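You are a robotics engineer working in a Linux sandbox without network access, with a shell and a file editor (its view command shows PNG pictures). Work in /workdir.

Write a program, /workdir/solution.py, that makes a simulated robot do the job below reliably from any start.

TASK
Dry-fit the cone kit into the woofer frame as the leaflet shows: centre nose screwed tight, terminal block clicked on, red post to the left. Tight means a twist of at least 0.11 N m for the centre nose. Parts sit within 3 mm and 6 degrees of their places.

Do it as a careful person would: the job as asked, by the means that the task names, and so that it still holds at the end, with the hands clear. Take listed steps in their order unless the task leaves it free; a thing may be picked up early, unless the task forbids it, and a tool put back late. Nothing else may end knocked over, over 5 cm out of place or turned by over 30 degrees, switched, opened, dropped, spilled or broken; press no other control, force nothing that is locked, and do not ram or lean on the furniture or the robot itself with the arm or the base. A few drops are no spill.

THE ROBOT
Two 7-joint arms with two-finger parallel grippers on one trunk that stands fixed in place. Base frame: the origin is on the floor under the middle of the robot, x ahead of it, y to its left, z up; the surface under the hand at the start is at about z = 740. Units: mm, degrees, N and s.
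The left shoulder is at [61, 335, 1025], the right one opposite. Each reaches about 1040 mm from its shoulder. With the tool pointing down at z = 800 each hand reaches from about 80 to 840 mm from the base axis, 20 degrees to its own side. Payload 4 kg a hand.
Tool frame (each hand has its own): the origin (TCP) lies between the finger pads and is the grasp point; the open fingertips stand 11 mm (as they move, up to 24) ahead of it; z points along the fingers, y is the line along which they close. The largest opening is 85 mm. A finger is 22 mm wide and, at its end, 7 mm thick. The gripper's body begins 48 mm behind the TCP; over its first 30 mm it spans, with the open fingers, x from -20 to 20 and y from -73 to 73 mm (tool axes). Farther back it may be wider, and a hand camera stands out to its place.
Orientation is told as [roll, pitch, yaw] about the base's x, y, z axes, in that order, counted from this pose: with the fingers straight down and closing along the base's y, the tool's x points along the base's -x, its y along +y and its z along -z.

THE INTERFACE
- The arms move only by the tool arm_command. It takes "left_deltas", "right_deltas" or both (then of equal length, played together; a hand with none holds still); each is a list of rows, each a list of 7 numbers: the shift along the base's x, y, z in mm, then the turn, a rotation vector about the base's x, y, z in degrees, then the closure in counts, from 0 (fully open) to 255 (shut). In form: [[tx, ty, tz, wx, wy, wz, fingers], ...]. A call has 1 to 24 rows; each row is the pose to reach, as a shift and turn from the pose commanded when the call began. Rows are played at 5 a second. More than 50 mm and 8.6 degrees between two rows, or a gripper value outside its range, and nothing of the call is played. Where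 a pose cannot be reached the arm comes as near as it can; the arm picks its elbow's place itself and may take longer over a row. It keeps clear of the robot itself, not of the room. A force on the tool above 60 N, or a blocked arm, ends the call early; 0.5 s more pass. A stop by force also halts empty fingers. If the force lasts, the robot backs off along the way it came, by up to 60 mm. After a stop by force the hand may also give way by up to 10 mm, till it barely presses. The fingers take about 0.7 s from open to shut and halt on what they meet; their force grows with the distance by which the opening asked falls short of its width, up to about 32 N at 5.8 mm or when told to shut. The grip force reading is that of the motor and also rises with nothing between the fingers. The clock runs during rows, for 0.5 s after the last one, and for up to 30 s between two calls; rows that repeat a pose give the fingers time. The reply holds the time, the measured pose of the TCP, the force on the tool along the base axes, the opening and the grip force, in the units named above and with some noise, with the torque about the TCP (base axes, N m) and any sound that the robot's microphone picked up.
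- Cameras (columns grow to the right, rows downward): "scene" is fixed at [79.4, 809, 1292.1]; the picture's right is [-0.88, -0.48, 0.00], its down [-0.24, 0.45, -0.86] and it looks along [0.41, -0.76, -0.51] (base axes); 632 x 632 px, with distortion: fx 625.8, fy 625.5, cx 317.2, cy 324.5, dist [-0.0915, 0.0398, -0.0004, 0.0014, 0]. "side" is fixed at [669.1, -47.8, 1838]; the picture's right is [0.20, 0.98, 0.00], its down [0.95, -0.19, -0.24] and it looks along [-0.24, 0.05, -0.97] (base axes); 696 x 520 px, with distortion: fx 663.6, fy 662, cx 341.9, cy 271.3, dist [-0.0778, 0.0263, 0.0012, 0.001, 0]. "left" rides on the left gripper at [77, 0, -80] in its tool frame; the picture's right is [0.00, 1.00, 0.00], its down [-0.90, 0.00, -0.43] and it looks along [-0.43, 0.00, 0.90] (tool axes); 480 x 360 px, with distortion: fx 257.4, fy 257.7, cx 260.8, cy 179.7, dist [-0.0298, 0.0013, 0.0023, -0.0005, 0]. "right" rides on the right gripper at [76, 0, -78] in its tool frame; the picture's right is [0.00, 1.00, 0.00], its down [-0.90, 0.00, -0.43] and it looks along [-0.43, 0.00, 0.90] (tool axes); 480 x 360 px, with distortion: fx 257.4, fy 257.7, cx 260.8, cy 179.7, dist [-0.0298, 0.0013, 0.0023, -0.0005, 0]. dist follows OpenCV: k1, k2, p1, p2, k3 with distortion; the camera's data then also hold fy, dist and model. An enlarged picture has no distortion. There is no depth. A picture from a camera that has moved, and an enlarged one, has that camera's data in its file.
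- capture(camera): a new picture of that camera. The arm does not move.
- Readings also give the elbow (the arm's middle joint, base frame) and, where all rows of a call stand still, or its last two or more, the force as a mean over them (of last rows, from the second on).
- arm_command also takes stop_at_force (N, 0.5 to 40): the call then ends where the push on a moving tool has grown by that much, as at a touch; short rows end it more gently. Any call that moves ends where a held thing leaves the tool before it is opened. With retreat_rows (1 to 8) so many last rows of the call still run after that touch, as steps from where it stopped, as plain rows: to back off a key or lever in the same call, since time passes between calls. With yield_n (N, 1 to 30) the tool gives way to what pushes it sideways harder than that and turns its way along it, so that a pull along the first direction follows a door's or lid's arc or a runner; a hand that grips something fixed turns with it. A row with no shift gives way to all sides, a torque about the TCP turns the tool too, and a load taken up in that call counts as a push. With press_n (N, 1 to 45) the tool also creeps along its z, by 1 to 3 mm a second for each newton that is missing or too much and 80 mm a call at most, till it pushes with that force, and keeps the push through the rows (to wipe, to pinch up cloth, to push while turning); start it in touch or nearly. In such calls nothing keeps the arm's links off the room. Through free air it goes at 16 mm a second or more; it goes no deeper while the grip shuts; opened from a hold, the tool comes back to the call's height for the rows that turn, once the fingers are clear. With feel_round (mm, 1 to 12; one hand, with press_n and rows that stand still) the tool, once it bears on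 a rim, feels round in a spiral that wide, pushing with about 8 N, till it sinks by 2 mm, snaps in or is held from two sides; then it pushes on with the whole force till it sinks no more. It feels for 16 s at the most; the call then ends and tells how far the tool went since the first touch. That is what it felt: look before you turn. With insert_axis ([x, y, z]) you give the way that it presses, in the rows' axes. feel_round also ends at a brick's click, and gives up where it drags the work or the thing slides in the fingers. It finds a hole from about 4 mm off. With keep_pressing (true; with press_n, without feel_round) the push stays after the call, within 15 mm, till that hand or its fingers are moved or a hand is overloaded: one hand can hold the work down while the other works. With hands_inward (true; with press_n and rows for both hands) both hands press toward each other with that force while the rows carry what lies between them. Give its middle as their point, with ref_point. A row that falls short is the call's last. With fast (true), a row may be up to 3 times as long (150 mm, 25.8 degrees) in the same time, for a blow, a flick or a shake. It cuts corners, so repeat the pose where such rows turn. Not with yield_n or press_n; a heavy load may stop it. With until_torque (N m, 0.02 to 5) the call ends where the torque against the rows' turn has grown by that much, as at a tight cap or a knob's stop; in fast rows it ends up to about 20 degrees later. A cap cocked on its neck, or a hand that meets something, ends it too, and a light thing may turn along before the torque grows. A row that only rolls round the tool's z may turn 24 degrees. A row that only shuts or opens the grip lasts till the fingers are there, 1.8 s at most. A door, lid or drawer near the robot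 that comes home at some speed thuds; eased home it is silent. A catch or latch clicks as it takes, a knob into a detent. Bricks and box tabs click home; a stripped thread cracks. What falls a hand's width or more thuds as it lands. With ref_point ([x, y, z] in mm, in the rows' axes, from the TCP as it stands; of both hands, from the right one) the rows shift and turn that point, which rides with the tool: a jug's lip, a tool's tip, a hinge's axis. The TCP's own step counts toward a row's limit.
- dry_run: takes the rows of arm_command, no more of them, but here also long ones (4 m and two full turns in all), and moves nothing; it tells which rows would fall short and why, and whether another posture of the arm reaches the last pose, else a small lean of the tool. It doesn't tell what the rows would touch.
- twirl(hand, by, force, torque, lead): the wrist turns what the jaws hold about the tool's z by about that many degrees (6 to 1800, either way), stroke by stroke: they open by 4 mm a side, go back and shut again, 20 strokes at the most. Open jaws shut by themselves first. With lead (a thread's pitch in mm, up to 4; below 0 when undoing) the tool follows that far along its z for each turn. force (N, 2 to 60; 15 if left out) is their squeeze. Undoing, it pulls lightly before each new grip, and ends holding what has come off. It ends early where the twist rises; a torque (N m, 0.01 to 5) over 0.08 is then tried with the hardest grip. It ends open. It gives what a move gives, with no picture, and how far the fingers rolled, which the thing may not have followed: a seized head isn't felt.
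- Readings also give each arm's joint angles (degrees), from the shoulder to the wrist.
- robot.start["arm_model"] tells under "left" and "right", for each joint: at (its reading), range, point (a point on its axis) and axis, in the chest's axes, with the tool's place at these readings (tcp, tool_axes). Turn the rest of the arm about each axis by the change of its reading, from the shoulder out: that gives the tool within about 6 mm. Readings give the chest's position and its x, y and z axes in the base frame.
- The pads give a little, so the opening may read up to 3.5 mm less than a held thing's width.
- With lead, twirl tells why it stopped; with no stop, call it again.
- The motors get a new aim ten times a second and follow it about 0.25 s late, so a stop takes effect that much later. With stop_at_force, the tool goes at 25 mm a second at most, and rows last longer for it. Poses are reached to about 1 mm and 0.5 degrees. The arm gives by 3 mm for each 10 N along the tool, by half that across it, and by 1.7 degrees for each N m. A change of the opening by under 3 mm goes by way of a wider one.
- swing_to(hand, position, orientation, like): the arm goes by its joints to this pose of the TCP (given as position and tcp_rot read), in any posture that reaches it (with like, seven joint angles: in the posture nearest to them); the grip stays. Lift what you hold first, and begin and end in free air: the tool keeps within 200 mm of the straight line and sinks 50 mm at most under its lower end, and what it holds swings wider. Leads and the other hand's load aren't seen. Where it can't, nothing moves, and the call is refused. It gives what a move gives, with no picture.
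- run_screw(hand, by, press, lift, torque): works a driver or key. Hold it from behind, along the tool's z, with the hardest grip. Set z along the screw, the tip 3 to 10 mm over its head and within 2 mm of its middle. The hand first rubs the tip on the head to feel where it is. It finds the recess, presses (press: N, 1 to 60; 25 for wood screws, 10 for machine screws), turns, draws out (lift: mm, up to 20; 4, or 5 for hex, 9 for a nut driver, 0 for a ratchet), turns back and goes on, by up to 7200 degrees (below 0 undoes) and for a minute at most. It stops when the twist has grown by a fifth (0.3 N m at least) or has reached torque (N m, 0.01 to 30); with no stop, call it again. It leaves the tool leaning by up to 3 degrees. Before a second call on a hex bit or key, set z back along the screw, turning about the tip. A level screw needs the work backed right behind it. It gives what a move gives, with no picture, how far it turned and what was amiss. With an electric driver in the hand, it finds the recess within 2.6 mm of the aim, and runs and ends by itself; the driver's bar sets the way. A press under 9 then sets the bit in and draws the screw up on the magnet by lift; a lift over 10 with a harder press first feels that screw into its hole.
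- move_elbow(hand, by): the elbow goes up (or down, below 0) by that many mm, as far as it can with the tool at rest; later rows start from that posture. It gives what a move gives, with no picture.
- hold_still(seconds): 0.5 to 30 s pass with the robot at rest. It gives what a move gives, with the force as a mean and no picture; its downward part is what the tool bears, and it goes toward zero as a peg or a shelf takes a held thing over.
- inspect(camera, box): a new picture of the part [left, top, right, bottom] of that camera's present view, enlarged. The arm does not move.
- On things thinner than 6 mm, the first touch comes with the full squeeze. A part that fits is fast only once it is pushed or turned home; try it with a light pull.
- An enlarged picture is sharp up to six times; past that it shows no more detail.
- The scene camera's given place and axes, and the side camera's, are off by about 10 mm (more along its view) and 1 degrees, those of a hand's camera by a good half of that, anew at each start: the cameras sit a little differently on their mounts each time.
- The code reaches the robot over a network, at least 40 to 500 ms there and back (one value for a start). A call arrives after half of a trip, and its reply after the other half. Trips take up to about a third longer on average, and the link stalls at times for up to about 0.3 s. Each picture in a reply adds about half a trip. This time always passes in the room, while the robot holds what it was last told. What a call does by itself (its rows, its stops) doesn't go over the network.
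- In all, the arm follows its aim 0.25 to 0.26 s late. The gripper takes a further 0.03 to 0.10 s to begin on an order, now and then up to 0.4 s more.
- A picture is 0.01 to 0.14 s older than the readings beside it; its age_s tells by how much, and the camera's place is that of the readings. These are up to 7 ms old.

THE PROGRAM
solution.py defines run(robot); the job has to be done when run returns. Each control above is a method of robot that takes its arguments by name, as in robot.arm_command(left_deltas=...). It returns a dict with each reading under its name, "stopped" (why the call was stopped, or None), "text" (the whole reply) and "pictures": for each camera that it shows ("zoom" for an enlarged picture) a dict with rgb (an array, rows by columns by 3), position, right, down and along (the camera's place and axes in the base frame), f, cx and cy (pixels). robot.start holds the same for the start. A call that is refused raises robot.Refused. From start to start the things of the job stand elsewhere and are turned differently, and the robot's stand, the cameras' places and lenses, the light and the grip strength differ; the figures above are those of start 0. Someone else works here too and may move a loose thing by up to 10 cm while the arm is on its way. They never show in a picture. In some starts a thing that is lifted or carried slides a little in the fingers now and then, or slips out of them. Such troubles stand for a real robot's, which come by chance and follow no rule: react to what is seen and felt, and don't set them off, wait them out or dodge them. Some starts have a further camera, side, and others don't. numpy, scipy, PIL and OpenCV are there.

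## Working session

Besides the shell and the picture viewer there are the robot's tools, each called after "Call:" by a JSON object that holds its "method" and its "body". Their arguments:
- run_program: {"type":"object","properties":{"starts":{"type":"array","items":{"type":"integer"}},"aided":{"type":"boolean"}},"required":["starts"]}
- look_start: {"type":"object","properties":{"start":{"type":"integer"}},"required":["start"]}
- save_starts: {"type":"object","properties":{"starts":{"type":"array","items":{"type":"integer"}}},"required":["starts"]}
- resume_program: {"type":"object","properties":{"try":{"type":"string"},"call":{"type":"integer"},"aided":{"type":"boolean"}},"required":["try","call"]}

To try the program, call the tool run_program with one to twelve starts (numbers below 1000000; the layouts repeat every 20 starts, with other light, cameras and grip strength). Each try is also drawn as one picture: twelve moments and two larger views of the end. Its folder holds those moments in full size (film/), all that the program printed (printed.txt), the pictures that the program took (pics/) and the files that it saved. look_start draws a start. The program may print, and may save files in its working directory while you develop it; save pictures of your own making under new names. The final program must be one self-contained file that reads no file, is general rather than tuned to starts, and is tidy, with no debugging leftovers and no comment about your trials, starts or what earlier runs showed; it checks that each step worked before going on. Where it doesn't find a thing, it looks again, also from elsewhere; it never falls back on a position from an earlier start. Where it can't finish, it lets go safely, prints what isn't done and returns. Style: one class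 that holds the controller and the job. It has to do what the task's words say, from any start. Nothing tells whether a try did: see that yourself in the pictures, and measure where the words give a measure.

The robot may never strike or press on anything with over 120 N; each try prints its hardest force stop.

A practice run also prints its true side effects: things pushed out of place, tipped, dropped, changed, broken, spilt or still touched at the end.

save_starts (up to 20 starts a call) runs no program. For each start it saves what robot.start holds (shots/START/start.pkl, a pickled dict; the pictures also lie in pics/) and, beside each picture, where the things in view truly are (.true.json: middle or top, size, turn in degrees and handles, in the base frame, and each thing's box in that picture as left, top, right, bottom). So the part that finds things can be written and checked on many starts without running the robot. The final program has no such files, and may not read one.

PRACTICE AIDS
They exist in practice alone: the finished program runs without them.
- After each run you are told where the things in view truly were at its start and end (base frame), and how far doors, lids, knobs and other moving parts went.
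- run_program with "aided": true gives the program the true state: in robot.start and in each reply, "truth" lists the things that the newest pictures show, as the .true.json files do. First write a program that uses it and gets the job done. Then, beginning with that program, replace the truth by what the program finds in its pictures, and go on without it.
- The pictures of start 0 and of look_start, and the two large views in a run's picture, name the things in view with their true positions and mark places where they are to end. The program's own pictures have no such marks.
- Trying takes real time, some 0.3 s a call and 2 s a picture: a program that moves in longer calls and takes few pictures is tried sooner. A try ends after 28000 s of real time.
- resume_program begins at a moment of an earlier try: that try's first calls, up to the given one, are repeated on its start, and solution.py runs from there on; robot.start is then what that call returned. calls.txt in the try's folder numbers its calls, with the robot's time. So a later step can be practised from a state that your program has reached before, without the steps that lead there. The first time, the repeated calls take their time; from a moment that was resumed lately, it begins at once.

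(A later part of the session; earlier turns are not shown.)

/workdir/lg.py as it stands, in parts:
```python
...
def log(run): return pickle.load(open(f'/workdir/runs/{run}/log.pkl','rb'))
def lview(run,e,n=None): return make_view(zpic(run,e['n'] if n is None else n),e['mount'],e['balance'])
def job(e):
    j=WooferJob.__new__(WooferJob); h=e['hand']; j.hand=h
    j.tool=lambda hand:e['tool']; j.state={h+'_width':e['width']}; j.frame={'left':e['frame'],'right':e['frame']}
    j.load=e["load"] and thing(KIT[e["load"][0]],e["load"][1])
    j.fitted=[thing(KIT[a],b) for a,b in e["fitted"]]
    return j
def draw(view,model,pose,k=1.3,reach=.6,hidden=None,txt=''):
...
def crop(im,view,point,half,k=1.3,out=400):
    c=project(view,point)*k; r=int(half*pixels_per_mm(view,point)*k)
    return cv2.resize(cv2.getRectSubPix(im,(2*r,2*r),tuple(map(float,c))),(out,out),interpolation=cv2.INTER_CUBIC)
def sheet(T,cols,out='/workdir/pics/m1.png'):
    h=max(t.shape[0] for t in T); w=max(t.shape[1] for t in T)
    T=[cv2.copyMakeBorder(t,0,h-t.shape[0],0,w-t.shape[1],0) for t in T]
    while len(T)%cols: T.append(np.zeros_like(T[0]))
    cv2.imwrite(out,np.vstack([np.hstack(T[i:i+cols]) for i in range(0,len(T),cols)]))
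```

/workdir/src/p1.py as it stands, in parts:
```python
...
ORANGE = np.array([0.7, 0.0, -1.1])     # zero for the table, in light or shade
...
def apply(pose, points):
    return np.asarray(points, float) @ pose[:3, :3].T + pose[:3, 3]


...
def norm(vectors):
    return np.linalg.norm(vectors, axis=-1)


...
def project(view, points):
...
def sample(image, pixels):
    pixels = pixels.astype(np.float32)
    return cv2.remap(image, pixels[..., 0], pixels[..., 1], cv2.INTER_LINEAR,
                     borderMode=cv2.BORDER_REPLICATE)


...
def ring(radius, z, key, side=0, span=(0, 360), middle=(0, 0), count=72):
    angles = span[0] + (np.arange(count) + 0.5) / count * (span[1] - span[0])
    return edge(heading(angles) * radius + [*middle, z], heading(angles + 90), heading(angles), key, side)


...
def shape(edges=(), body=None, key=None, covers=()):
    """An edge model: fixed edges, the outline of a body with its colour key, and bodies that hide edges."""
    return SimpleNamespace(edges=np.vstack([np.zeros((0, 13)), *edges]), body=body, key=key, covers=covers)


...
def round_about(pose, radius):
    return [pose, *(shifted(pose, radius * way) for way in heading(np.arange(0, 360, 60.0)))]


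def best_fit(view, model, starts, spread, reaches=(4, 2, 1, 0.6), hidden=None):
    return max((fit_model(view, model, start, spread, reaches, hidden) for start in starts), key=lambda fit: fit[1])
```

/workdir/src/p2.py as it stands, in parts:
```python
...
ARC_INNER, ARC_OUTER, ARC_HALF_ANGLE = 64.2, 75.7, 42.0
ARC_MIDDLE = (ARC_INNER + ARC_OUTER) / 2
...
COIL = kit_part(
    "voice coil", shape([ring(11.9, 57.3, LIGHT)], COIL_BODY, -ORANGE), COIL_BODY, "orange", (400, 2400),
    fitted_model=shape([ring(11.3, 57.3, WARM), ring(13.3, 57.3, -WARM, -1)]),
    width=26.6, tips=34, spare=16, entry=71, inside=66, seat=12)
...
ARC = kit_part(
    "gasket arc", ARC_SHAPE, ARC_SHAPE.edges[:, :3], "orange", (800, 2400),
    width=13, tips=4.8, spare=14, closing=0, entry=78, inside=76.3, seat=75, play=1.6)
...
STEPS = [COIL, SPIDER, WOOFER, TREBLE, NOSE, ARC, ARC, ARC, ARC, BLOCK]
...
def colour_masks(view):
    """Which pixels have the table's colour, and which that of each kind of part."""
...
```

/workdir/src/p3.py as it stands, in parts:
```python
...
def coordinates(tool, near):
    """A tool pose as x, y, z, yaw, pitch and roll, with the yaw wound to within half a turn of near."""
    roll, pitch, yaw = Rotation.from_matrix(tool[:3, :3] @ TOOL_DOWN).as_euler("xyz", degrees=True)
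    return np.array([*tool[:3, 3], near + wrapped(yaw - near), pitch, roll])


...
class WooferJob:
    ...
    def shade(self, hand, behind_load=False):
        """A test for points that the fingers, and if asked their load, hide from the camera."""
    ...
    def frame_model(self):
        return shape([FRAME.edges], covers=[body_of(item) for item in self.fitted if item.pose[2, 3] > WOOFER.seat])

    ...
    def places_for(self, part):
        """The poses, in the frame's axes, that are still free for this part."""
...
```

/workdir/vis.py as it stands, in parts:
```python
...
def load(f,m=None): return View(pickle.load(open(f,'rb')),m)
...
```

```bash
cd /workdir && cat > ab.sh <<'E'
#!/bin/bash
# ab.sh run-prefix : prints the unusual lines
for d in runs/$1*; do echo "== $d"; grep -E "STOP|OFF|SLID|MISSED|MOVED|False|search|set down|perched|blocked|no way|not held|wide|Stopped|Traceback|Error|tighten|dry-fitted" $d/printed.txt | cut -c1-${2:-170}; done
E
chmod +x ab.sh; sed -n 1,200p runs/017_start9/printed.txt | cut -c1-190 | head -95
```

```text
MOUNT right [-1.26, 0.86, -9.98, -0.63, -0.38, -0.38] FRAME [480.11, 59.22, 740.0] 0.0 0.269 [0.91, 0.61, 0.91, 0.73, 0.86]
MOUNT left [-1.07, 1.99, 5.43, -0.07, -0.32, -0.15] FRAME [479.8, 61.67, 740.0] 0.18 0.219 [0.78, 0.75, 0.96, 0.76, 0.74]
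LOOSE 88.3 [('woofer', 488, 246, 1.0), ('treble', 617, -55, 1.0), ('gasket', 328, -260, 1.0), ('gasket', 555, -217, 1.0), ('gasket', 444, -244, 1.0), ('gasket', 509, -80, 1.0), ('voice ', 31
voice coil left t 101.8 at [314. 288. 833. 120.   0.  -0.] grip [  0.   0.  58. 120.   0.   0.] room 74 look q0.74 [ 0.5 -0.1] #18
   hand 25.4 q0.98 [ 0.1 -1.   0. ] free q0.98 [-0.5 -1.   0.9 -0.2 -0. ] #19
   hand 25.2 q0.49 [ 2.7 -0.4  0. ] free q0.78 [ 3.2  0.1  3.1 -1.9 -0. ] #20
   SLID [ 1.  -1.9 -2.2] 1.7
   frame q0.89 [ 0.6 -0.3] 0.1 yaw 120 #21
   probe [0. 0.] [-0.2, -0.7, -0.3, 69.8] 25.2 
   probe [0.2 0.5] [0.1, -0.1, 0.1, 68.2] 25.2 
   probe [-0.2  1. ] [-0.6, 0.7, 0.1, 67.9] 25.2 
   probe [1.  0.8] [0.9, 0.5, -0.1, 65.1] 25.2 
   lower [1.6, -1.5, -0.3, 18.3] 25.2 
   lower [1.3, -1.7, -0.3, 18.4] 25.2 
   lower [0.8, -0.8, 0.1, 18.2] 25.2 
   lower [0.8, -0.7, 0.1, 18.3] 25.2 
   set down [326. 170. 740.] 0.0 [array([ -3.,   3.,  60., 120.,   2.,   0.])] 163.3
   down 175.7 [ 0.1 -0.2  4.2 -0.1  0.1  0.1] [16.6, 26.8, -16.9, 131.9, 18.2, 21.7, 11.8] 25.2 stopped in row 5 (left hand): the force on the tool changed by as much as was asked; the comma
   check voice  q0.44 [-0.2  0.1] -0.0 frame q0.75 [-1.2  2.3] 0.1 #22
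   => (False, True) 182.2 [('voice ', 325, 171, 769, -96, 0)] [-433.  143.]
spider ring left t 191.6 at [376. 406. 787. 120.   0.   0.] grip [  0.   0.  28. 120.   0.   0.] room 79 look q0.92 [ 0.1 -0.5] #23
   hand 32.8 q0.80 [-0.3 -0.7  0. ] free q0.81 [-0.2 -0.7  0.  -0.4  0. ] #24
   hand 32.8 q0.81 [0.4 0.1 0. ] free q0.79 [ 0.5  0.1 -0.1 -0.1  0. ] #25
   frame q0.94 [-0.1 -0.3] -0.0 yaw 120 #26
   probe [0. 0.] [-0.1, 0.4, -0.1, 64.9] 32.8 
   lower [0.1, -0.2, -0.1, 35.9] 32.8 
   check spider q0.72 [-0.1 -0.3] -0.0 frame q0.74 [0.1 0.3] 0.1 #27
   => (True, True) 224.3 [('spider', 479, 62, 782, -36, 0)] [-433.  143.]
woofer cone left t 231.5 at [488. 246. 805. 120.  -0.   0.] grip [  0.   0.  34. 120.   0.   0.] room 41 look q0.98 [ 0.3 -0.7] #28
   hand 32.5 q0.95 [-0.1 -0.7  0. ] free q0.95 [-0.  -0.7  0.1 -0.  -0. ] #29
   hand 32.5 q0.81 [0.1 0.1 0. ] free q0.79 [ 0.2  0.1  0.2 -0.1 -0. ] #30
   frame q0.93 [0.3 0. ] 0.0 yaw 120 #31
   probe [0. 0.] [0.2, 0.3, -0.1, 63.6] 32.5 
   lower [-0.7, -0.0, -0.1, 48.3] 32.5 
   check woofer q1.00 [-0.4  0.5] -0.0 frame q0.75 [-0.3 -0.1] 0.0 #32
   => (True, True) 264.5 [('woofer', 479, 63, 803, 105, 0)] [-433.  143.]
treble cone left t 272.3 at [617. -55. 793. 120.   0.   0.] grip [  0.   0.  30. 120.   0.   0.] room 21 look q0.98 [ 0.5 -1.2] #33
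   hand 51.6 q0.98 [-0.  -0.8  0. ] free q0.97 [ 0.  -0.8 -0.1 -0.1  0. ] #34
   hand 51.6 q0.93 [-0.1  0.2  0. ] free q0.92 [-0.1  0.2 -0.   0.  -0. ] #35
   frame q0.89 [-0.4 -0. ] 0.0 yaw 120 #36
   probe [0. 0.] [0.3, 0.1, -0.0, 64.6] 51.6 
   lower [0.1, -0.4, -0.0, 64.3] 51.6 
   check treble q0.90 [ 0.1 -0.2] -0.0 frame q0.79 [0.5 0. ] -0.0 #37
   => (True, True) 302.5 [('treble', 479, 62, 814, 107, 0)] [-433.  143.]
centre nose right t 313.4 at [ 710. -151.  817.  -90.   -0.    0.] grip [  0.   0.  39. -90.   0.   0.] room 24 look q0.71 [ 0.4 -1.8] #38
   hand 22.6 q1.00 [-0.6  0.3  0. ] free q1.00 [-1.   0.4 -0.1  0.9 -0. ] #39
   hand 22.6 q0.92 [1.2 0.5 0. ] free q1.00 [ 0.8  0.6 -0.3  0.9  0. ] #40
   frame q1.00 [-0.2  0.2] -0.2 yaw -90 #41
   probe [0. 0.] [0.1, -0.1, -0.1, 78.0] 22.6 
   lower [0.1, 0.7, -0.1, 78.3] 22.6 
   twirl 388.5 720.0 [ 479.1   62.2  857.6 -271.    -0.1    0.7] 77.7 None
   twirl 447.2 720.0 [ 479.    61.4  854.2 -271.6    0.5    0.6] 74.3 None
   twirl 505.8 720.0 [ 479.1   62.2  851.9 -272.3    0.2   -0.7] 72.0 None
   twirl 521.0 32.0 [ 479.4   61.1  851.3 -260.3   -0.1    0.3] 71.4 the twist at the wrist rose to the torque asked for
   tighten -0.4 [-0.01, 0.01, -0.07] 22.9 71.2 stopped in row 3 (right hand): the torque grew by the amount asked; the commanded pose is now the measured one 
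   check centre q0.83 [-0.3  0. ] 0.0 frame q0.89 [ 0.  -0.1] -0.3 #42
   => (True, True) 534.9 [('centre', 479, 62, 833, 32, 0)] [-433.  143.]
gasket arc right t 545.5 at [ 328. -261.  786. -207.   -0.    0.] grip [ 0.  0. 29. 90.  0.  0.] room 54 look q0.91 [-0.   0.7] #43
   hand 13.3 q0.89 [-0.   0.7  0. ] free q0.91 [-0.2  0.7 -0.2 -0.5 -0.2] #44
   hand 13.3 q0.98 [ 0.2 -0.1  0.7] free q1.00 [ 0.5 -0.  -1.5  0.4  0.1] #45
   frame q0.65 [-0.7 -0.9] 0.0 yaw -180 #46
   probe [0. 0.] [-0.5, -0.4, 0.2, 74.9] 13.3 
   check gasket q0.72 [-1.4  1. ] 1.9 frame q1.00 [0.7 1. ] -0.3 #47
   => (True, True) 573.1 [('gasket', 480, 123, 820, 1, 0)] [-433.  143.]
gasket arc right t 583.6 at [ 555. -217.  786. -254.    0.    0.] grip [  0.   0.  29. -90.   0.   0.] room 43 look q1.00 [-0.3  0.6] #48
   hand 13.1 q0.93 [-0.1  0.7 -0.2] free q0.93 [ 0.   0.7 -0.5  0.  -0.1] #49
   hand 13.1 q0.96 [ 0.2 -0.  -0.4] free q0.98 [ 0.1 -0.1 -1.3  1.5  0.2] #50
   frame q0.85 [-0.1  0.6] 0.1 yaw -270 #51
   probe [0. 0.] [0.3, 0.9, -0.0, 75.1] 13.1 
   check gasket q0.61 [-0.4  0.5] -1.1 frame q0.80 [-0.2 -1. ] -0.4 #52
   => (True, True) 610.8 [('gasket', 479, 122, 820, 1, 0), ('gasket', 418, 61, 820, 89, 0)] [-433.  143.]
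gasket arc right t 621.8 at [ 444. -244.  786. -169.   -0.    0.] grip [ 0.  0. 29. 90.  0.  0.] room 90 look q0.86 [-0.4 -0.1] #53
   hand 13.2 q0.98 [0.  0.7 0.5] free q0.98 [ 0.5  0.8 -0.8 -0.8  0.4] #54
   hand 13.2 q1.00 [ 1.2 -0.8  0.3] free q1.00 [ 1.2 -0.8 -0.7  0.6  0. ] #55
   frame q0.95 [-1.   0.5] 0.0 yaw -270 #56
   probe [0. 0.] [-0.4, -0.6, -0.1, 75.0] 12.8 
   check gasket q0.72 [-0.7  0.1] 0.9 frame q0.75 [ 1.  -0.4] -0.4 #57
   => (True, True) 649.7 [('gasket', 540, 61, 820, -90, 0), ('gasket', 479, 122, 820, 1, 0), ('gasket', 418, 61, 820, 89, 0)] [-433.  143.]
gasket arc right t 661.9 at [ 500.  -91.  786. -122.    0.   -0.] grip [ -2.  15.  29. 102.   0.   0.] room 26 look q0.97 [ 0.3 -0.4] #58
   hand 13.2 q1.00 [0.  0.7 1.4] free q1.00 [ 0.1  0.7 -0.4 -0.1  1.3] #59
   hand 12.9 q0.66 [-1.7 -1.5 -0.8] free q1.00 [-2.9 -1.6 -2.7  0.5 -2.8] #60
   SLID [1.7 3.  2.5] 0.6
   frame q0.71 [0.2 1.3] 0.4 yaw 13 #61
   probe [0. 0.] [0.1, 0.1, 0.2, 77.9] 12.9 
   probe [-0.2 -1.2] [-0.5, -1.2, 0.2, 78.0] 12.9 
   probe [0.2 1.5] [-0.1, 2.0, -0.3, 80.7] 12.9 
   probe [ 1.8 -0.2] [1.9, -0.3, -0.3, 80.8] 12.9 
   probe [-2.   0.5] [-2.1, 0.3, 0.2, 80.2] 12.9 
   probe [ 0.8 -2. ] [0.2, -1.9, 0.2, 77.7] 12.9 
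   probe [1.8 1.5] [1.4, 1.0, -0.1, 80.5] 12.9 
   probe [-1.8  1.5] [-1.9, 1.2, -0.1, 80.4] 12.9 
   probe [-2. -2.] [-2.2, -2.1, -0.1, 77.9] 12.9 
   probe [ 2. -2.] [1.6, -1.5, -0.3, 77.9] 12.9 
   probe [1.8 2.2] [1.9, 2.7, -0.0, 81.0] 12.9 
   probe [-0.5  2.2] [-0.7, 2.5, -0.0, 80.5] 12.9 
```

```bash
cd /workdir && grep -n -A45 "^centre nose" runs/017_start0/printed.txt | cut -c1-200 | sed -n 11,60p; echo; grep -E "^gasket|probe|check|=>|SLID|perched|search|hand" runs/017_start2/printed.txt | cut -c1-170 | sed -n 26,62p
```

```text
47-   twirl 409.2 720.0 [ 480.1   59.8  850.9 -270.2   -0.2    0.2] 71.2 None
48-   twirl 423.6 31.0 [ 480.4   59.5  852.2 -254.9    0.4    0.1] 72.5 the twist at the wrist rose to the torque asked for
49-   tighten -1.7 [-0.02, 0.02, -0.06] 22.5 71.6 stopped in row 5 (right hand): the torque grew by the amount asked; the commanded pose is now the measured one 
50-   check centre q0.64 [-0.5  0.4] 0.0 frame q0.89 [-0.1  0.2] -0.3 #42
51-   => (True, True) 434.3 [('centre', 480, 60, 833, 128, 0)] [-416.  142.]
52-gasket arc right t 443.9 at [ 463. -408.  786. -242.   -0.    0.] grip [  0.   0.  29. -90.   0.   0.] room 112 look q0.98 [-0.5  1.3] #43
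53-   hand 13.3 q0.98 [ 0.1  1.4 -0.6] free q0.98 [ 0.5  1.5 -1.2 -0.2 -0.3] #44
54-   hand 13.3 q1.00 [ 1.  -0.3 -0.4] free q1.00 [ 0.6 -0.3 -0.6  1.6 -0. ] #45
55-   frame q0.79 [0.1 0.6] 0.3 yaw -270 #46
56-   probe [0. 0.] [0.1, -0.3, -0.2, 74.8] 13.3 
57-   check gasket q0.74 [-0.  -0.8] -0.7 frame q0.87 [-0.1 -0.5] -0.4 #47
58-   => (True, True) 466.5 [('gasket', 419, 61, 820, 89, 0)] [-416.  142.]
59-gasket arc right t 475.6 at [ 350. -274.  786. -296.    0.    0.] grip [  0.   0.  29. -90.   0.   0.] room 89 look q0.97 [0.9 1.7] #48
60-   hand 13.3 q0.86 [-0.4  0.7  0.7] free q0.86 [-0.2  0.7 -1.1  0.2  1. ] #49
61-   hand 13.3 q1.00 [-1.5  0.9 -0.3] free q1.00 [-1.1  1.1 -2.1  0.4  0.1] #50
62-   frame q0.86 [-0.7  0.4] 0.0 yaw -180 #51
63-   probe [0. 0.] [0.7, 0.4, 0.1, 74.8] 13.3 
64-   check gasket q0.94 [ 0.5 -0.2] -0.5 frame q0.90 [ 0.8 -0.2] -0.3 #52
65-   => (True, True) 496.4 [('gasket', 419, 61, 820, 89, 0), ('gasket', 480, -1, 820, 179, 0)] [-416.  142.]
66-gasket arc right t 505.5 at [ 535. -230.  786.  -98.   -0.   -0.] grip [ 0.  0. 29. 90.  0.  0.] room 88 look q0.98 [ 0.1 -0.7] #53
67-   hand 13.2 q0.91 [ 0.2 -0.4  0.4] free q0.91 [ 0.2 -0.4 -0.1  0.1  0.4] #54
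68-   hand 13.2 q0.82 [1.1 0.8 0.8] free q0.93 [ 1.3  0.9 -2.1  1.1 -0.1] #55
69-   SLID [-0.9 -1.9  2. ] 1.0
70-   frame q0.67 [-0.4 -1. ] -0.0 yaw -180 #56
71-   probe [0. 0.] [0.3, 0.0, 0.0, 77.3] 13.2 
72-   probe [-1.2 -0.2] [-1.9, -0.4, 0.0, 77.2] 13.2 
73-   probe [0.  1.5] [0.2, 1.9, 0.0, 79.3] 13.2 
74-   probe [ 0.8 -1.5] [1.7, -1.6, 0.0, 77.4] 13.2 
75-   probe [-0.5 -1.8] [-0.4, -1.9, 0.0, 77.4] 13.2 
76-   probe [2.  0.8] [2.3, 0.8, 0.0, 80.5] 13.2 
77-   probe [-1.5  1.2] [-1.9, 1.4, 0.0, 78.9] 13.2 
78-   probe [0.2 0. ] [-0.3, 1.1, 0.0, 77.3] 13.2 
79-   probe [-0.8 -1.8] [-0.1, -1.1, 0.0, 77.0] 13.2 
80-   probe [-2.2 -1.5] [-1.9, -2.2, 0.0, 80.2] 13.2 
81-   probe [ 2.2 -0.2] [3.2, 0.2, 0.0, 80.7] 13.2 
82-   probe [1.5 2.5] [1.4, 2.6, 0.0, 80.3] 13.2 

   hand 22.9 q0.94 [ 0.6 -0.2  0. ] free q1.00 [-0.5 -0.3 -0.4  2.4 -0. ] #51
   probe [0. 0.] [-0.1, 0.1, -0.1, 83.1] 22.9 
   probe [ 0.8 -0.8] [-0.1, -0.0, -0.1, 82.8] 22.9 
   probe [ 1.  -0.2] [2.1, 0.2, -0.1, 83.9] 22.9 
   probe [ 0.5 -1. ] [-0.1, -0.6, -0.1, 79.4] 22.9 
   tighten -8.2 [-0.01, 0.0, 0.04] 22.9 73.8 stopped in row 19 (right hand): the torque grew by the amount asked; the commanded pose is now the measured one 
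   check centre q0.76 [-0.4 -0.3] 0.0 frame q0.96 [0.9 0.7] -1.6 #53
   => (True, True) 490.4 [('centre', 581, 61, 833, -142, 0)] [-438.  149.]
gasket arc right t 499.8 at [ 410. -334.  786. -265.    0.   -0.] grip [  0.   0.  29. -90.   0.   0.] room 89 look q1.00 [0.1 0.7] #54
   hand 13.2 q1.00 [-0.1  0.2 -1.1] free q1.00 [-0.2  0.2 -0.2  0.5 -1. ] #55
   hand 12.7 q1.00 [-0.   0.3 -0.6] free q1.00 [-0.2  0.4 -0.9  1.3 -0.2] #56
   probe [0. 0.] [0.6, 0.5, -0.1, 74.8] 12.7 
   check gasket q0.61 [0.3 0.4] -0.8 frame q0.65 [-0.  -0.9] -1.9 #58
   => (True, True) 523.6 [('gasket', 519, 62, 820, 88, 0)] [-438.  149.]
gasket arc right t 533.6 at [ 675. -329.  786. -168.   -0.   -0.] grip [  0.   0.  29. -90.   0.   0.] room 153 look q0.97 [-1.6 -0.6] #59
   hand 13.2 q1.00 [ 0.3 -0.1 -1.2] free q1.00 [ 0.4 -0.1 -0.2 -0.2 -1.2] #60
   hand 13.2 q1.00 [-0.2  0.2 -0.1] free q1.00 [-0.4  0.1 -1.4  1.3  0.6] #61
   probe [0. 0.] [0.1, 0.3, -0.0, 75.0] 13.2 
   check gasket q0.90 [-0.1  4.4] 2.8 frame q0.65 [0.8 0.6] -5.8 #63
   => (True, False) 554.2 [('gasket', 518, 63, 820, 88, 0), ('gasket', 579, 0, 820, 177, 0), ('gasket', 415, 19, 745, 83, 0), ('gasket', 465, -185, 745, -76, 0)] [-438.  
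   perched q0.99 [  4.5 -70.1  75.5] 3.6
gasket arc left t 568.4 at [406.  20. 786.  83.  -0.  -0.] grip [  0.   0.  29. -90.   0.   0.] room 24 look q1.00 [-0.  -0.8] #64
   hand 13.1 q1.00 [-0.4  1.1  0.5] free q1.00 [-0.2  1.1 -0.2 -0.4  0.5] #65
   hand 13.1 q0.68 [-2.2 -0.5  1.3] free q0.70 [-3.2 -0.4  1.1  2.3  1.5] #66
   probe [0. 0.] [0.5, 0.5, 0.1, 84.9] 13.1 
   probe [-0.8 -0.8] [-0.5, 0.8, -0.0, 84.8] 13.1 
   probe [-0.2 -1.5] [-0.8, 0.6, 0.1, 84.7] 13.1 
   probe [ 0.  -1.5] [-0.4, -0.9, 0.1, 84.7] 13.1 
   probe [ 1.8 -1. ] [3.1, -0.6, 0.2, 84.4] 13.1 
   probe [ 1.  -1.8] [2.2, -0.4, 0.2, 84.4] 13.1 
   probe [ 0.2 -2.2] [2.0, -0.2, 0.1, 84.4] 13.1 
   probe [ 0.2 -2.2] [2.0, 0.2, -0.0, 84.4] 13.1 
   probe [ 0.2 -2.2] [1.6, -0.8, -0.0, 84.4] 13.1 
   probe [-2. -1.] [0.2, -0.7, -0.2, 84.7] 13.1 
   probe [-2.2 -0.8] [0.5, 0.3, -0.1, 84.5] 13.1 
   probe [-2.2 -0.8] [-1.4, 0.1, -0.1, 84.7] 13.1 
   probe [0.5 2.5] [-0.9, 2.7, -0.1, 84.8] 13.1 
```

View /workdir/runs/017_start0/film.png

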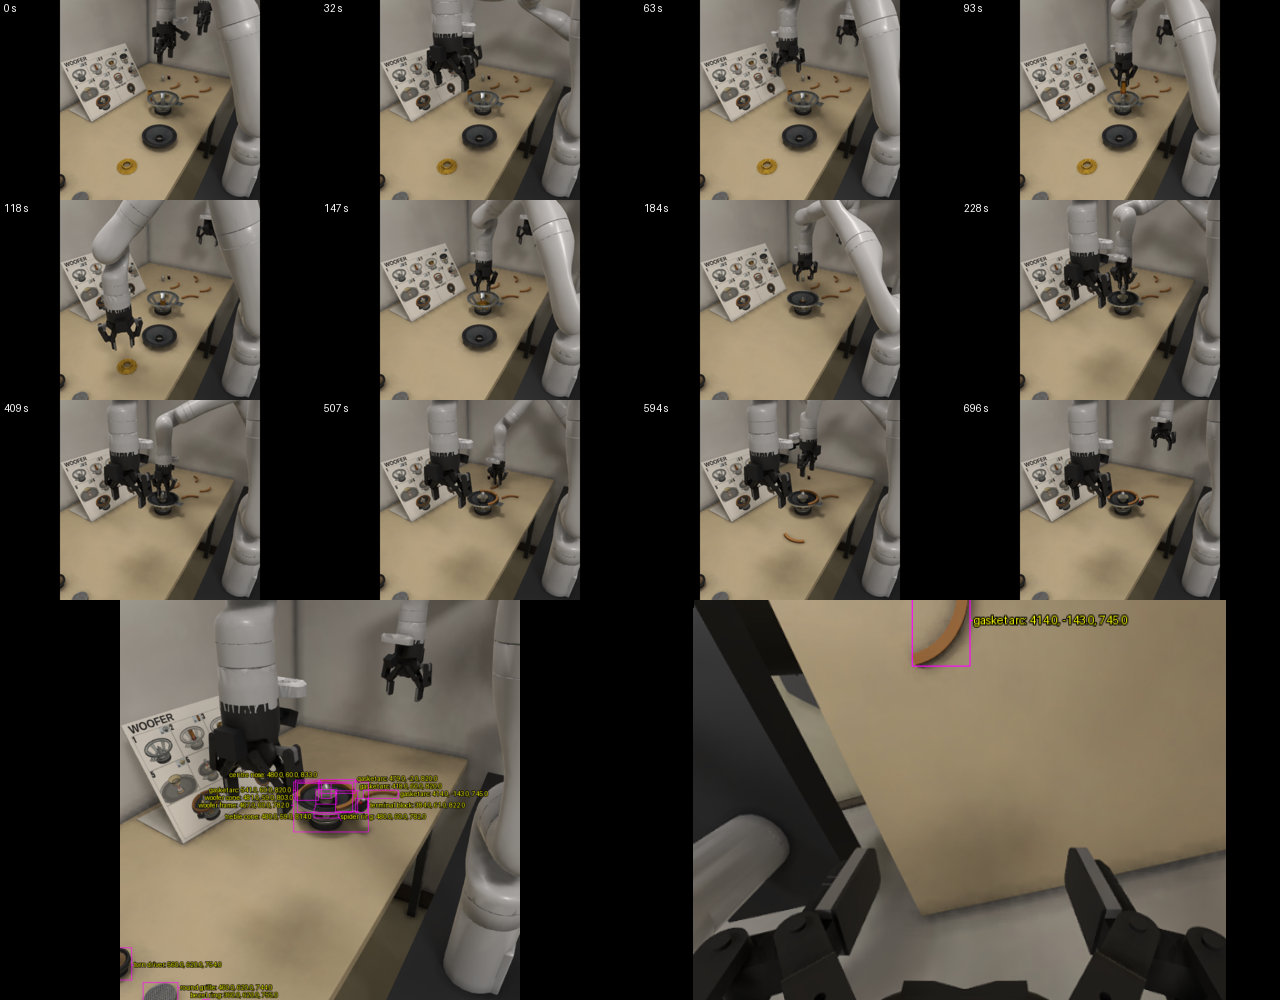

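```bash
cd /workdir && ls runs/017_start0 | head; grep -n "" runs/017_start0/calls.txt | sed -n 288,312p | cut -c1-260; sed -n 82,100p runs/017_start0/printed.txt | cut -c1-200
```

```text
calls.txt
film
film.png
log.pkl
pics
printed.txt
solution.py
288:288 610.7 s arm_command
289:289 612.0 s arm_command
290:290 612.0 s inspect
291:291 612.1 s inspect
292:292 615.2 s arm_command
293:293 615.2 s inspect
294:294 615.3 s inspect
295:295 625.6 s arm_command
296:296 630.0 s arm_command
297:297 635.1 s arm_command
298:298 635.2 s inspect
299:299 636.1 s arm_command
300:300 637.3 s arm_command
301:301 639.0 s arm_command
302:302 639.0 s inspect
303:303 641.2 s arm_command
304:304 644.5 s arm_command
305:305 647.3 s arm_command
306:306 647.3 s inspect
307:307 647.7 s inspect
308:308 649.6 s arm_command
309:309 651.5 s arm_command
310:310 652.5 s arm_command
311:311 654.1 s arm_command
312:312 656.2 s arm_command
   probe [1.5 2.5] [1.4, 2.6, 0.0, 80.3] 13.2 
   probe [ 1.5 -2. ] [1.1, -2.7, 0.0, 77.0] 13.2 
   probe [-2.2  0. ] [-2.0, -0.4, 0.0, 77.1] 13.2 
   probe [-1.5  2.8] [-1.4, 3.1, -0.1, 79.1] 13.2 
   probe [ 2. -1.] [2.6, -1.0, 0.0, 80.7] 13.2 
   set down [411. 280. 740.] 90.0 [array([ 0.,  1., 28., 90., -1.,  0.])] 572.5
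   down 586.1 [-0.3 -0.5  2.1 -0.3 -0.1 -0.3] [54.9, 73.2, -20.3, 31.6, 18.8, 77.2, -65.3] 13.2 stopped in row 6 (right hand): the force on the tool changed by as much as was asked; the commanded pose
   check gasket q0.41 [-1.2  0.4] 1.7 frame q0.85 [0.2 0.7] -0.3 #57
   => (False, True) 593.3 [('gasket', 414, -143, 745, -142, 0), ('gasket', 418, 60, 820, 90, 0), ('gasket', 410, 272, 745, -1, 0), ('gasket', 479, -2, 820, 179, 0)] [-416.  142.]
   OFF right 602.2 [-0.1  4.7  1.6  0.7 -0.4  0.1] [-37.5, 37.4, -82.8, 72.1, 38.0, 100.0, 54.8]
   OFF right 612.0 [ 0.1  5.1  5.   0.6 -0.5  0.5] [-37.8, 37.5, -83.8, 72.0, 38.6, 100.3, 54.4]
   OFF right 615.2 [ -0.9 -10.9  -5.5  -0.4   0.1  -0.2] [7.4, 43.7, -70.2, 53.3, 41.9, 104.2, 31.1]
   search gasket arc None [(array([412., 282.]), False, 1.0)] #65
   STOP right 625.6 [ 429.5 -243.7 1043.1  -89.7    0.     0.2] 84.9 stopped in row 9 (right hand): the arm was blocked (upper arm on something outside); the commanded pose is now the measured one Non
gasket arc left t 635.1 at [412. 284. 786. 179.   0.  -0.] grip [ 0.  0. 29. 90.  0.  0.] room 94 look q0.89 [-0.3 -0.9] #66
   hand 13.1 q1.00 [-0.2 -1.  -0.1] free q1.00 [-0.5 -1.  -0.2  1.2 -0.3] #67
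   hand 13.1 q0.95 [-1.6  0.3 -0. ] free q1.00 [-2.2  0.3 -0.3  2.3 -0.6] #68
   frame q0.69 [-0.9  0. ] 0.0 yaw 90 #69
   probe [0. 0.] [-0.5, -0.5, -0.1, 74.8] 13.1 
```

```bash
cd /workdir && cat > t2.py <<'E'
from lg import *
T=[]
for run,ns in (('017_start2',(58,63,81)),('017_start10',(52,57)),('017_start13',(37,))):
    for e in log(run):
        if e['n'] in ns and e['tag']=='check':
            j=job(e); v=lview(run,e); m=j.frame_model()
            T.append(draw(v,m,e['frame'],k=1.1,hidden=j.shade(e['hand']),txt=f"{run} {e['n']} {e['hand']} {coordinates(e['tool'],0)[3]:.0f}"))
sheet(T,3)
E
python t2.py
```

```text
(no output)
```

View /workdir/pics/m1.png

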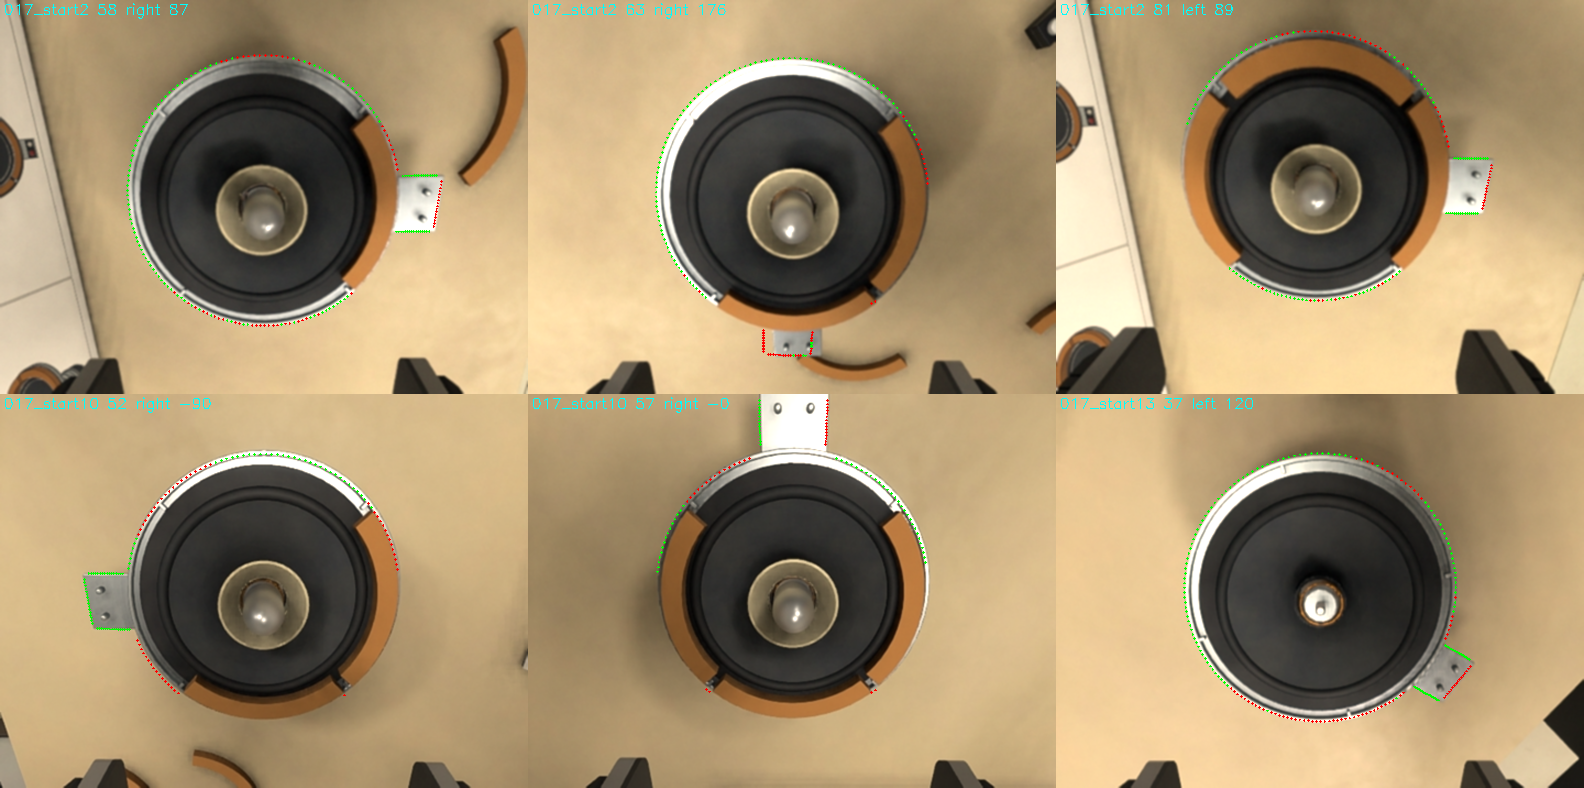

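```bash
cd /workdir && cat > t3.py <<'E'
from lg import *
import collections
R=collections.defaultdict(list)
def arc2():
    edges, span, middle = [], (-ARC_HALF_ANGLE + 1, ARC_HALF_ANGLE - 1), (-ARC_MIDDLE, 0)
    for z, lip, side in ((9.6, 9.6, -1), (0, 3, 1)):
        edges += [ring(ARC_OUTER, lip, -ORANGE, side, span, middle, 30), ring(ARC_INNER, z, ORANGE, -side, span, middle, 30)]
    return shape(edges)
alts={'voice coil':[COIL.model],'gasket arc':[arc2()]}
for s in (0,1,2,4,6,9,10,13):
    run=f'017_start{s}'
    L=[e for e in log(run) if e['tag']=='check']
    for k,e in enumerate(L):
        j=job(e); v=lview(run,e); h=j.shade(e['hand'])
        def q(part,place):
            return [round(float(best_fit(v,m,round_about(e['frame']@place,2),[2,2,0,0,0,0 if part.closing is None else 2],(2,1,.6),h)[1]),2) for m in [part.fitted_model]+alts.get(part.name,[])]
        it=j.fitted[-1]
        R[it.part.name,'in'].append((s,e['n'],q(it.part,it.pose)))
        if len(j.fitted)<10:
            nx=STEPS[len(j.fitted)]
            for pl in j.places_for(nx)[:2]: R[nx.name,'absent'].append((s,e['n'],q(nx,pl)))
        if len(j.fitted)==10:
            for it in j.fitted[3:]: R[it.part.name,'final'].append((s,e['n'],q(it.part,it.pose)))
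for k in sorted(R):
    a=np.array([x[2] for x in R[k]]); 
    for c in range(a.shape[1]): print(k,c,np.sort(a[:,c]) if len(a)<12 else (np.sort(a[:,c])[:6],np.sort(a[:,c])[-5:]))
print(R['voice coil','in'])
E
python t3.py
```

```text
('centre nose', 'absent') 0 [0.46 0.47 0.49 0.5  0.54 0.57 0.6  0.69]
('centre nose', 'final') 0 [0.67 0.71 0.71 0.72 0.74 0.78 0.79 0.9  0.92]
('centre nose', 'in') 0 [0.64 0.72 0.72 0.74 0.76 0.81 0.83]
('gasket arc', 'absent') 0 (array([0.35, 0.36, 0.36, 0.36, 0.36, 0.38]), array([0.49, 0.51, 0.52, 0.55, 0.59]))
('gasket arc', 'absent') 1 (array([0.42, 0.43, 0.43, 0.47, 0.48, 0.48]), array([0.68, 0.75, 0.77, 0.8 , 0.87]))
('gasket arc', 'final') 0 (array([0.42, 0.42, 0.58, 0.66, 0.68, 0.68]), array([0.95, 0.97, 0.97, 1.  , 1.  ]))
('gasket arc', 'final') 1 (array([0.5 , 0.5 , 0.52, 0.62, 0.62, 0.65]), array([1., 1., 1., 1., 1.]))
('gasket arc', 'in') 0 (array([0.38, 0.41, 0.41, 0.61, 0.61, 0.62]), array([0.92, 0.93, 0.93, 0.95, 0.98]))
('gasket arc', 'in') 1 (array([0.48, 0.5 , 0.5 , 0.52, 0.57, 0.57]), array([0.9 , 0.92, 0.95, 0.95, 0.98]))
('spider ring', 'absent') 0 [0.15 0.15 0.17 0.17 0.17 0.18 0.19 0.2 ]
('spider ring', 'in') 0 [0.56 0.59 0.67 0.7  0.7  0.71 0.72 0.76]
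('terminal block', 'absent') 0 [0.14 0.14 0.16 0.18 0.19 0.19 0.21 0.25]
('terminal block', 'final') 0 [0.2  0.21 0.26 0.68 0.7  0.71 0.71 0.88 1.  ]
('terminal block', 'in') 0 [0.2  0.21 0.26 0.68 0.7  0.71 0.71 0.88 1.  ]
('treble cone', 'absent') 0 [0.09 0.13 0.15 0.16 0.17 0.18 0.23 0.31 0.33]
('treble cone', 'final') 0 [0.55 0.55 0.56 0.72 0.73 0.76 0.76 0.78 0.78]
('treble cone', 'in') 0 [0.9  0.97 1.   1.   1.   1.   1.   1.  ]
('voice coil', 'in') 0 [0.44 0.52 0.61 0.66 0.7  0.71 0.89 0.93]
('voice coil', 'in') 1 [0.36 0.41 0.44 0.44 0.47 0.47 0.52 0.58]
('woofer cone', 'absent') 0 [0.   0.   0.   0.17 0.19 0.19 0.22 0.22]
('woofer cone', 'in') 0 [0.18 0.99 0.99 0.99 0.99 1.   1.   1.   1.  ]
[(0, 22, [0.93, 0.41]), (1, 22, [0.89, 0.58]), (2, 22, [0.7, 0.47]), (4, 22, [0.71, 0.47]), (6, 22, [0.52, 0.44]), (9, 22, [0.44, 0.36]), (10, 22, [0.61, 0.44]), (13, 22, [0.66, 0.52])]
```

```bash
cd /workdir && cat > t2.py <<'E'
from lg import *
T=[];M=[]
for s in (0,6,9,10,13):
    run=f'017_start{s}'
    e=[e for e in log(run) if e['tag']=='check'][0]
    v=lview(run,e); p=apply(e['frame'],[0,0,55.])
    T.append(crop(draw(v,None,None),v,p,45,out=280))
    m=colour_masks(v)['orange']*255; m=cv2.resize(cv2.merge([m,m,m]),None,fx=1.3,fy=1.3)
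    M.append(crop(m,v,p,45,out=280))
sheet(T+M,5)
E
python t2.py
```

```text
(no output)
```

View /workdir/pics/m1.png

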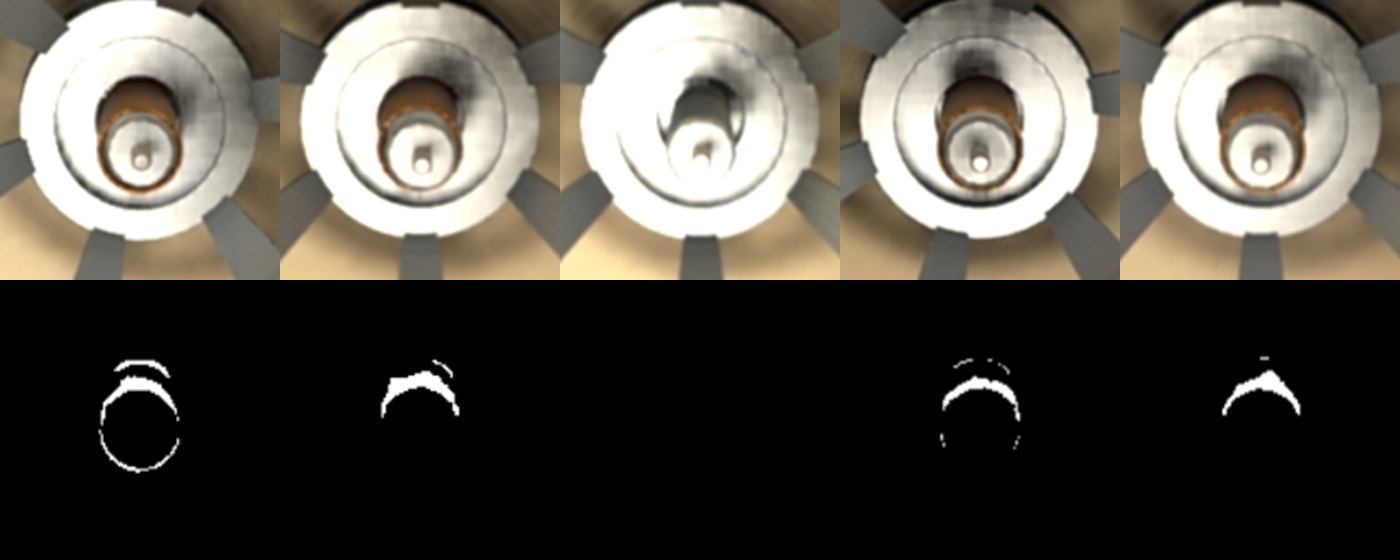

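```bash
cd /workdir && cat > t3.py <<'E'
from lg import *
import collections
R=collections.defaultdict(list)
for s in (0,1,2,4,6,9,10,13):
    run=f'017_start{s}'
    L=[e for e in log(run) if e['tag']=='check']
    for k,e in enumerate(L):
        j=job(e); v=lview(run,e); h=j.shade(e['hand'])
        def q(part,place):
            pose,qq=best_fit(v,part.model,round_about(e['frame']@place,2),[2,2,0,0,0,0 if part.closing is None else 2],(2,1,.6),h)
            r,g,b=sample(v.image,project(v,apply(pose,part.body))[None])[0].T
            return [qq,np.mean(r>1.3*g+4),norm((pose-e['frame']@place)[:2,3])]
        it=j.fitted[-1]
        if it.part.colour=='orange': R[it.part.name,'in'].append(q(it.part,it.pose))
        if len(j.fitted)<10:
            nx=STEPS[len(j.fitted)]
            if nx is ARC:
                for pl in j.places_for(nx)[:2]: R[nx.name,'absent'].append(q(nx,pl))
        if len(j.fitted)==10:
            for it in j.fitted[5:9]: R[it.part.name,'final'].append(q(it.part,it.pose))
for k in sorted(R):
    a=np.array(R[k]); 
    for c in range(a.shape[1]): print(k,c,np.sort(a[:,c]) if len(a)<12 else (np.sort(a[:,c])[:6],np.sort(a[:,c])[-6:]))
E
python t3.py; python - <<'E'
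import json,glob
f=sorted(glob.glob('/workdir/shots/0/pics/*.true.json'))[0]
print(json.load(open(f))[:2] if isinstance(json.load(open(f)),list) else str(json.load(open(f)))[:600])
E
```

```text
('gasket arc', 'absent') 0 (array([0.35, 0.36, 0.36, 0.36, 0.36, 0.38]), array([0.49, 0.49, 0.51, 0.52, 0.55, 0.59]))
('gasket arc', 'absent') 1 (array([0., 0., 0., 0., 0., 0.]), array([0.  , 0.  , 0.  , 0.  , 0.02, 0.03]))
('gasket arc', 'absent') 2 (array([0.4 , 0.53, 0.58, 0.68, 1.04, 1.17]), array([3.58, 3.86, 3.91, 3.93, 4.01, 4.06]))
('gasket arc', 'final') 0 (array([0.42, 0.42, 0.58, 0.66, 0.68, 0.68]), array([0.92, 0.95, 0.97, 0.97, 1.  , 1.  ]))
('gasket arc', 'final') 1 (array([0.  , 0.  , 0.53, 0.56, 0.56, 0.57]), array([0.85, 0.86, 0.86, 0.88, 0.89, 0.9 ]))
('gasket arc', 'final') 2 (array([0.07, 0.21, 0.28, 0.4 , 0.46, 0.5 ]), array([1.53, 1.75, 1.79, 2.08, 2.18, 2.73]))
('gasket arc', 'in') 0 (array([0.38, 0.41, 0.41, 0.61, 0.61, 0.62]), array([0.9 , 0.92, 0.93, 0.93, 0.95, 0.98]))
('gasket arc', 'in') 1 (array([0.  , 0.  , 0.  , 0.51, 0.57, 0.61]), array([0.85, 0.86, 0.87, 0.89, 0.91, 0.93]))
('gasket arc', 'in') 2 (array([0.49, 0.5 , 0.51, 0.6 , 0.63, 0.66]), array([1.88, 2.08, 2.68, 2.77, 3.07, 4.4 ]))
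('voice coil', 'in') 0 [0.36 0.41 0.44 0.44 0.47 0.47 0.52 0.58]
('voice coil', 'in') 1 [0.   0.07 0.11 0.12 0.14 0.16 0.17 0.25]
('voice coil', 'in') 2 [0.2  0.29 0.44 0.45 0.49 0.59 0.85 0.88]
{'time_s': 0.0, 'things': [{'name': 'voice coil', 'centre': [595.0, -3.0, 769.0], 'size': [27.0, 25.0, 58.0], 'yaw': 69.0, 'tilt': 0, 'foot_top_z': [740.0, 798.0], 'box': [181, 193, 206, 225]}, {'name': 'spider ring', 'centre': [417.0, 442.0, 746.0], 'size': [72.0, 68.0, 12.0], 'yaw': -2.0, 'tilt': 0, 'foot_top_z': [740.0, 752.0], 'box': [468, 71, 521, 123]}, {'name': 'woofer cone', 'centre': [387.0, 259.0, 755.0], 'size': [144.0, 144.0, 30.0], 'yaw': -1.0, 'tilt': 0, 'foot_top_z': [740.0, 770.0], 'box': [327, 5, 442, 128]}, {'name': 'treble cone', 'centre': [548.0, -85.0, 750.0], 'size': [52.
```

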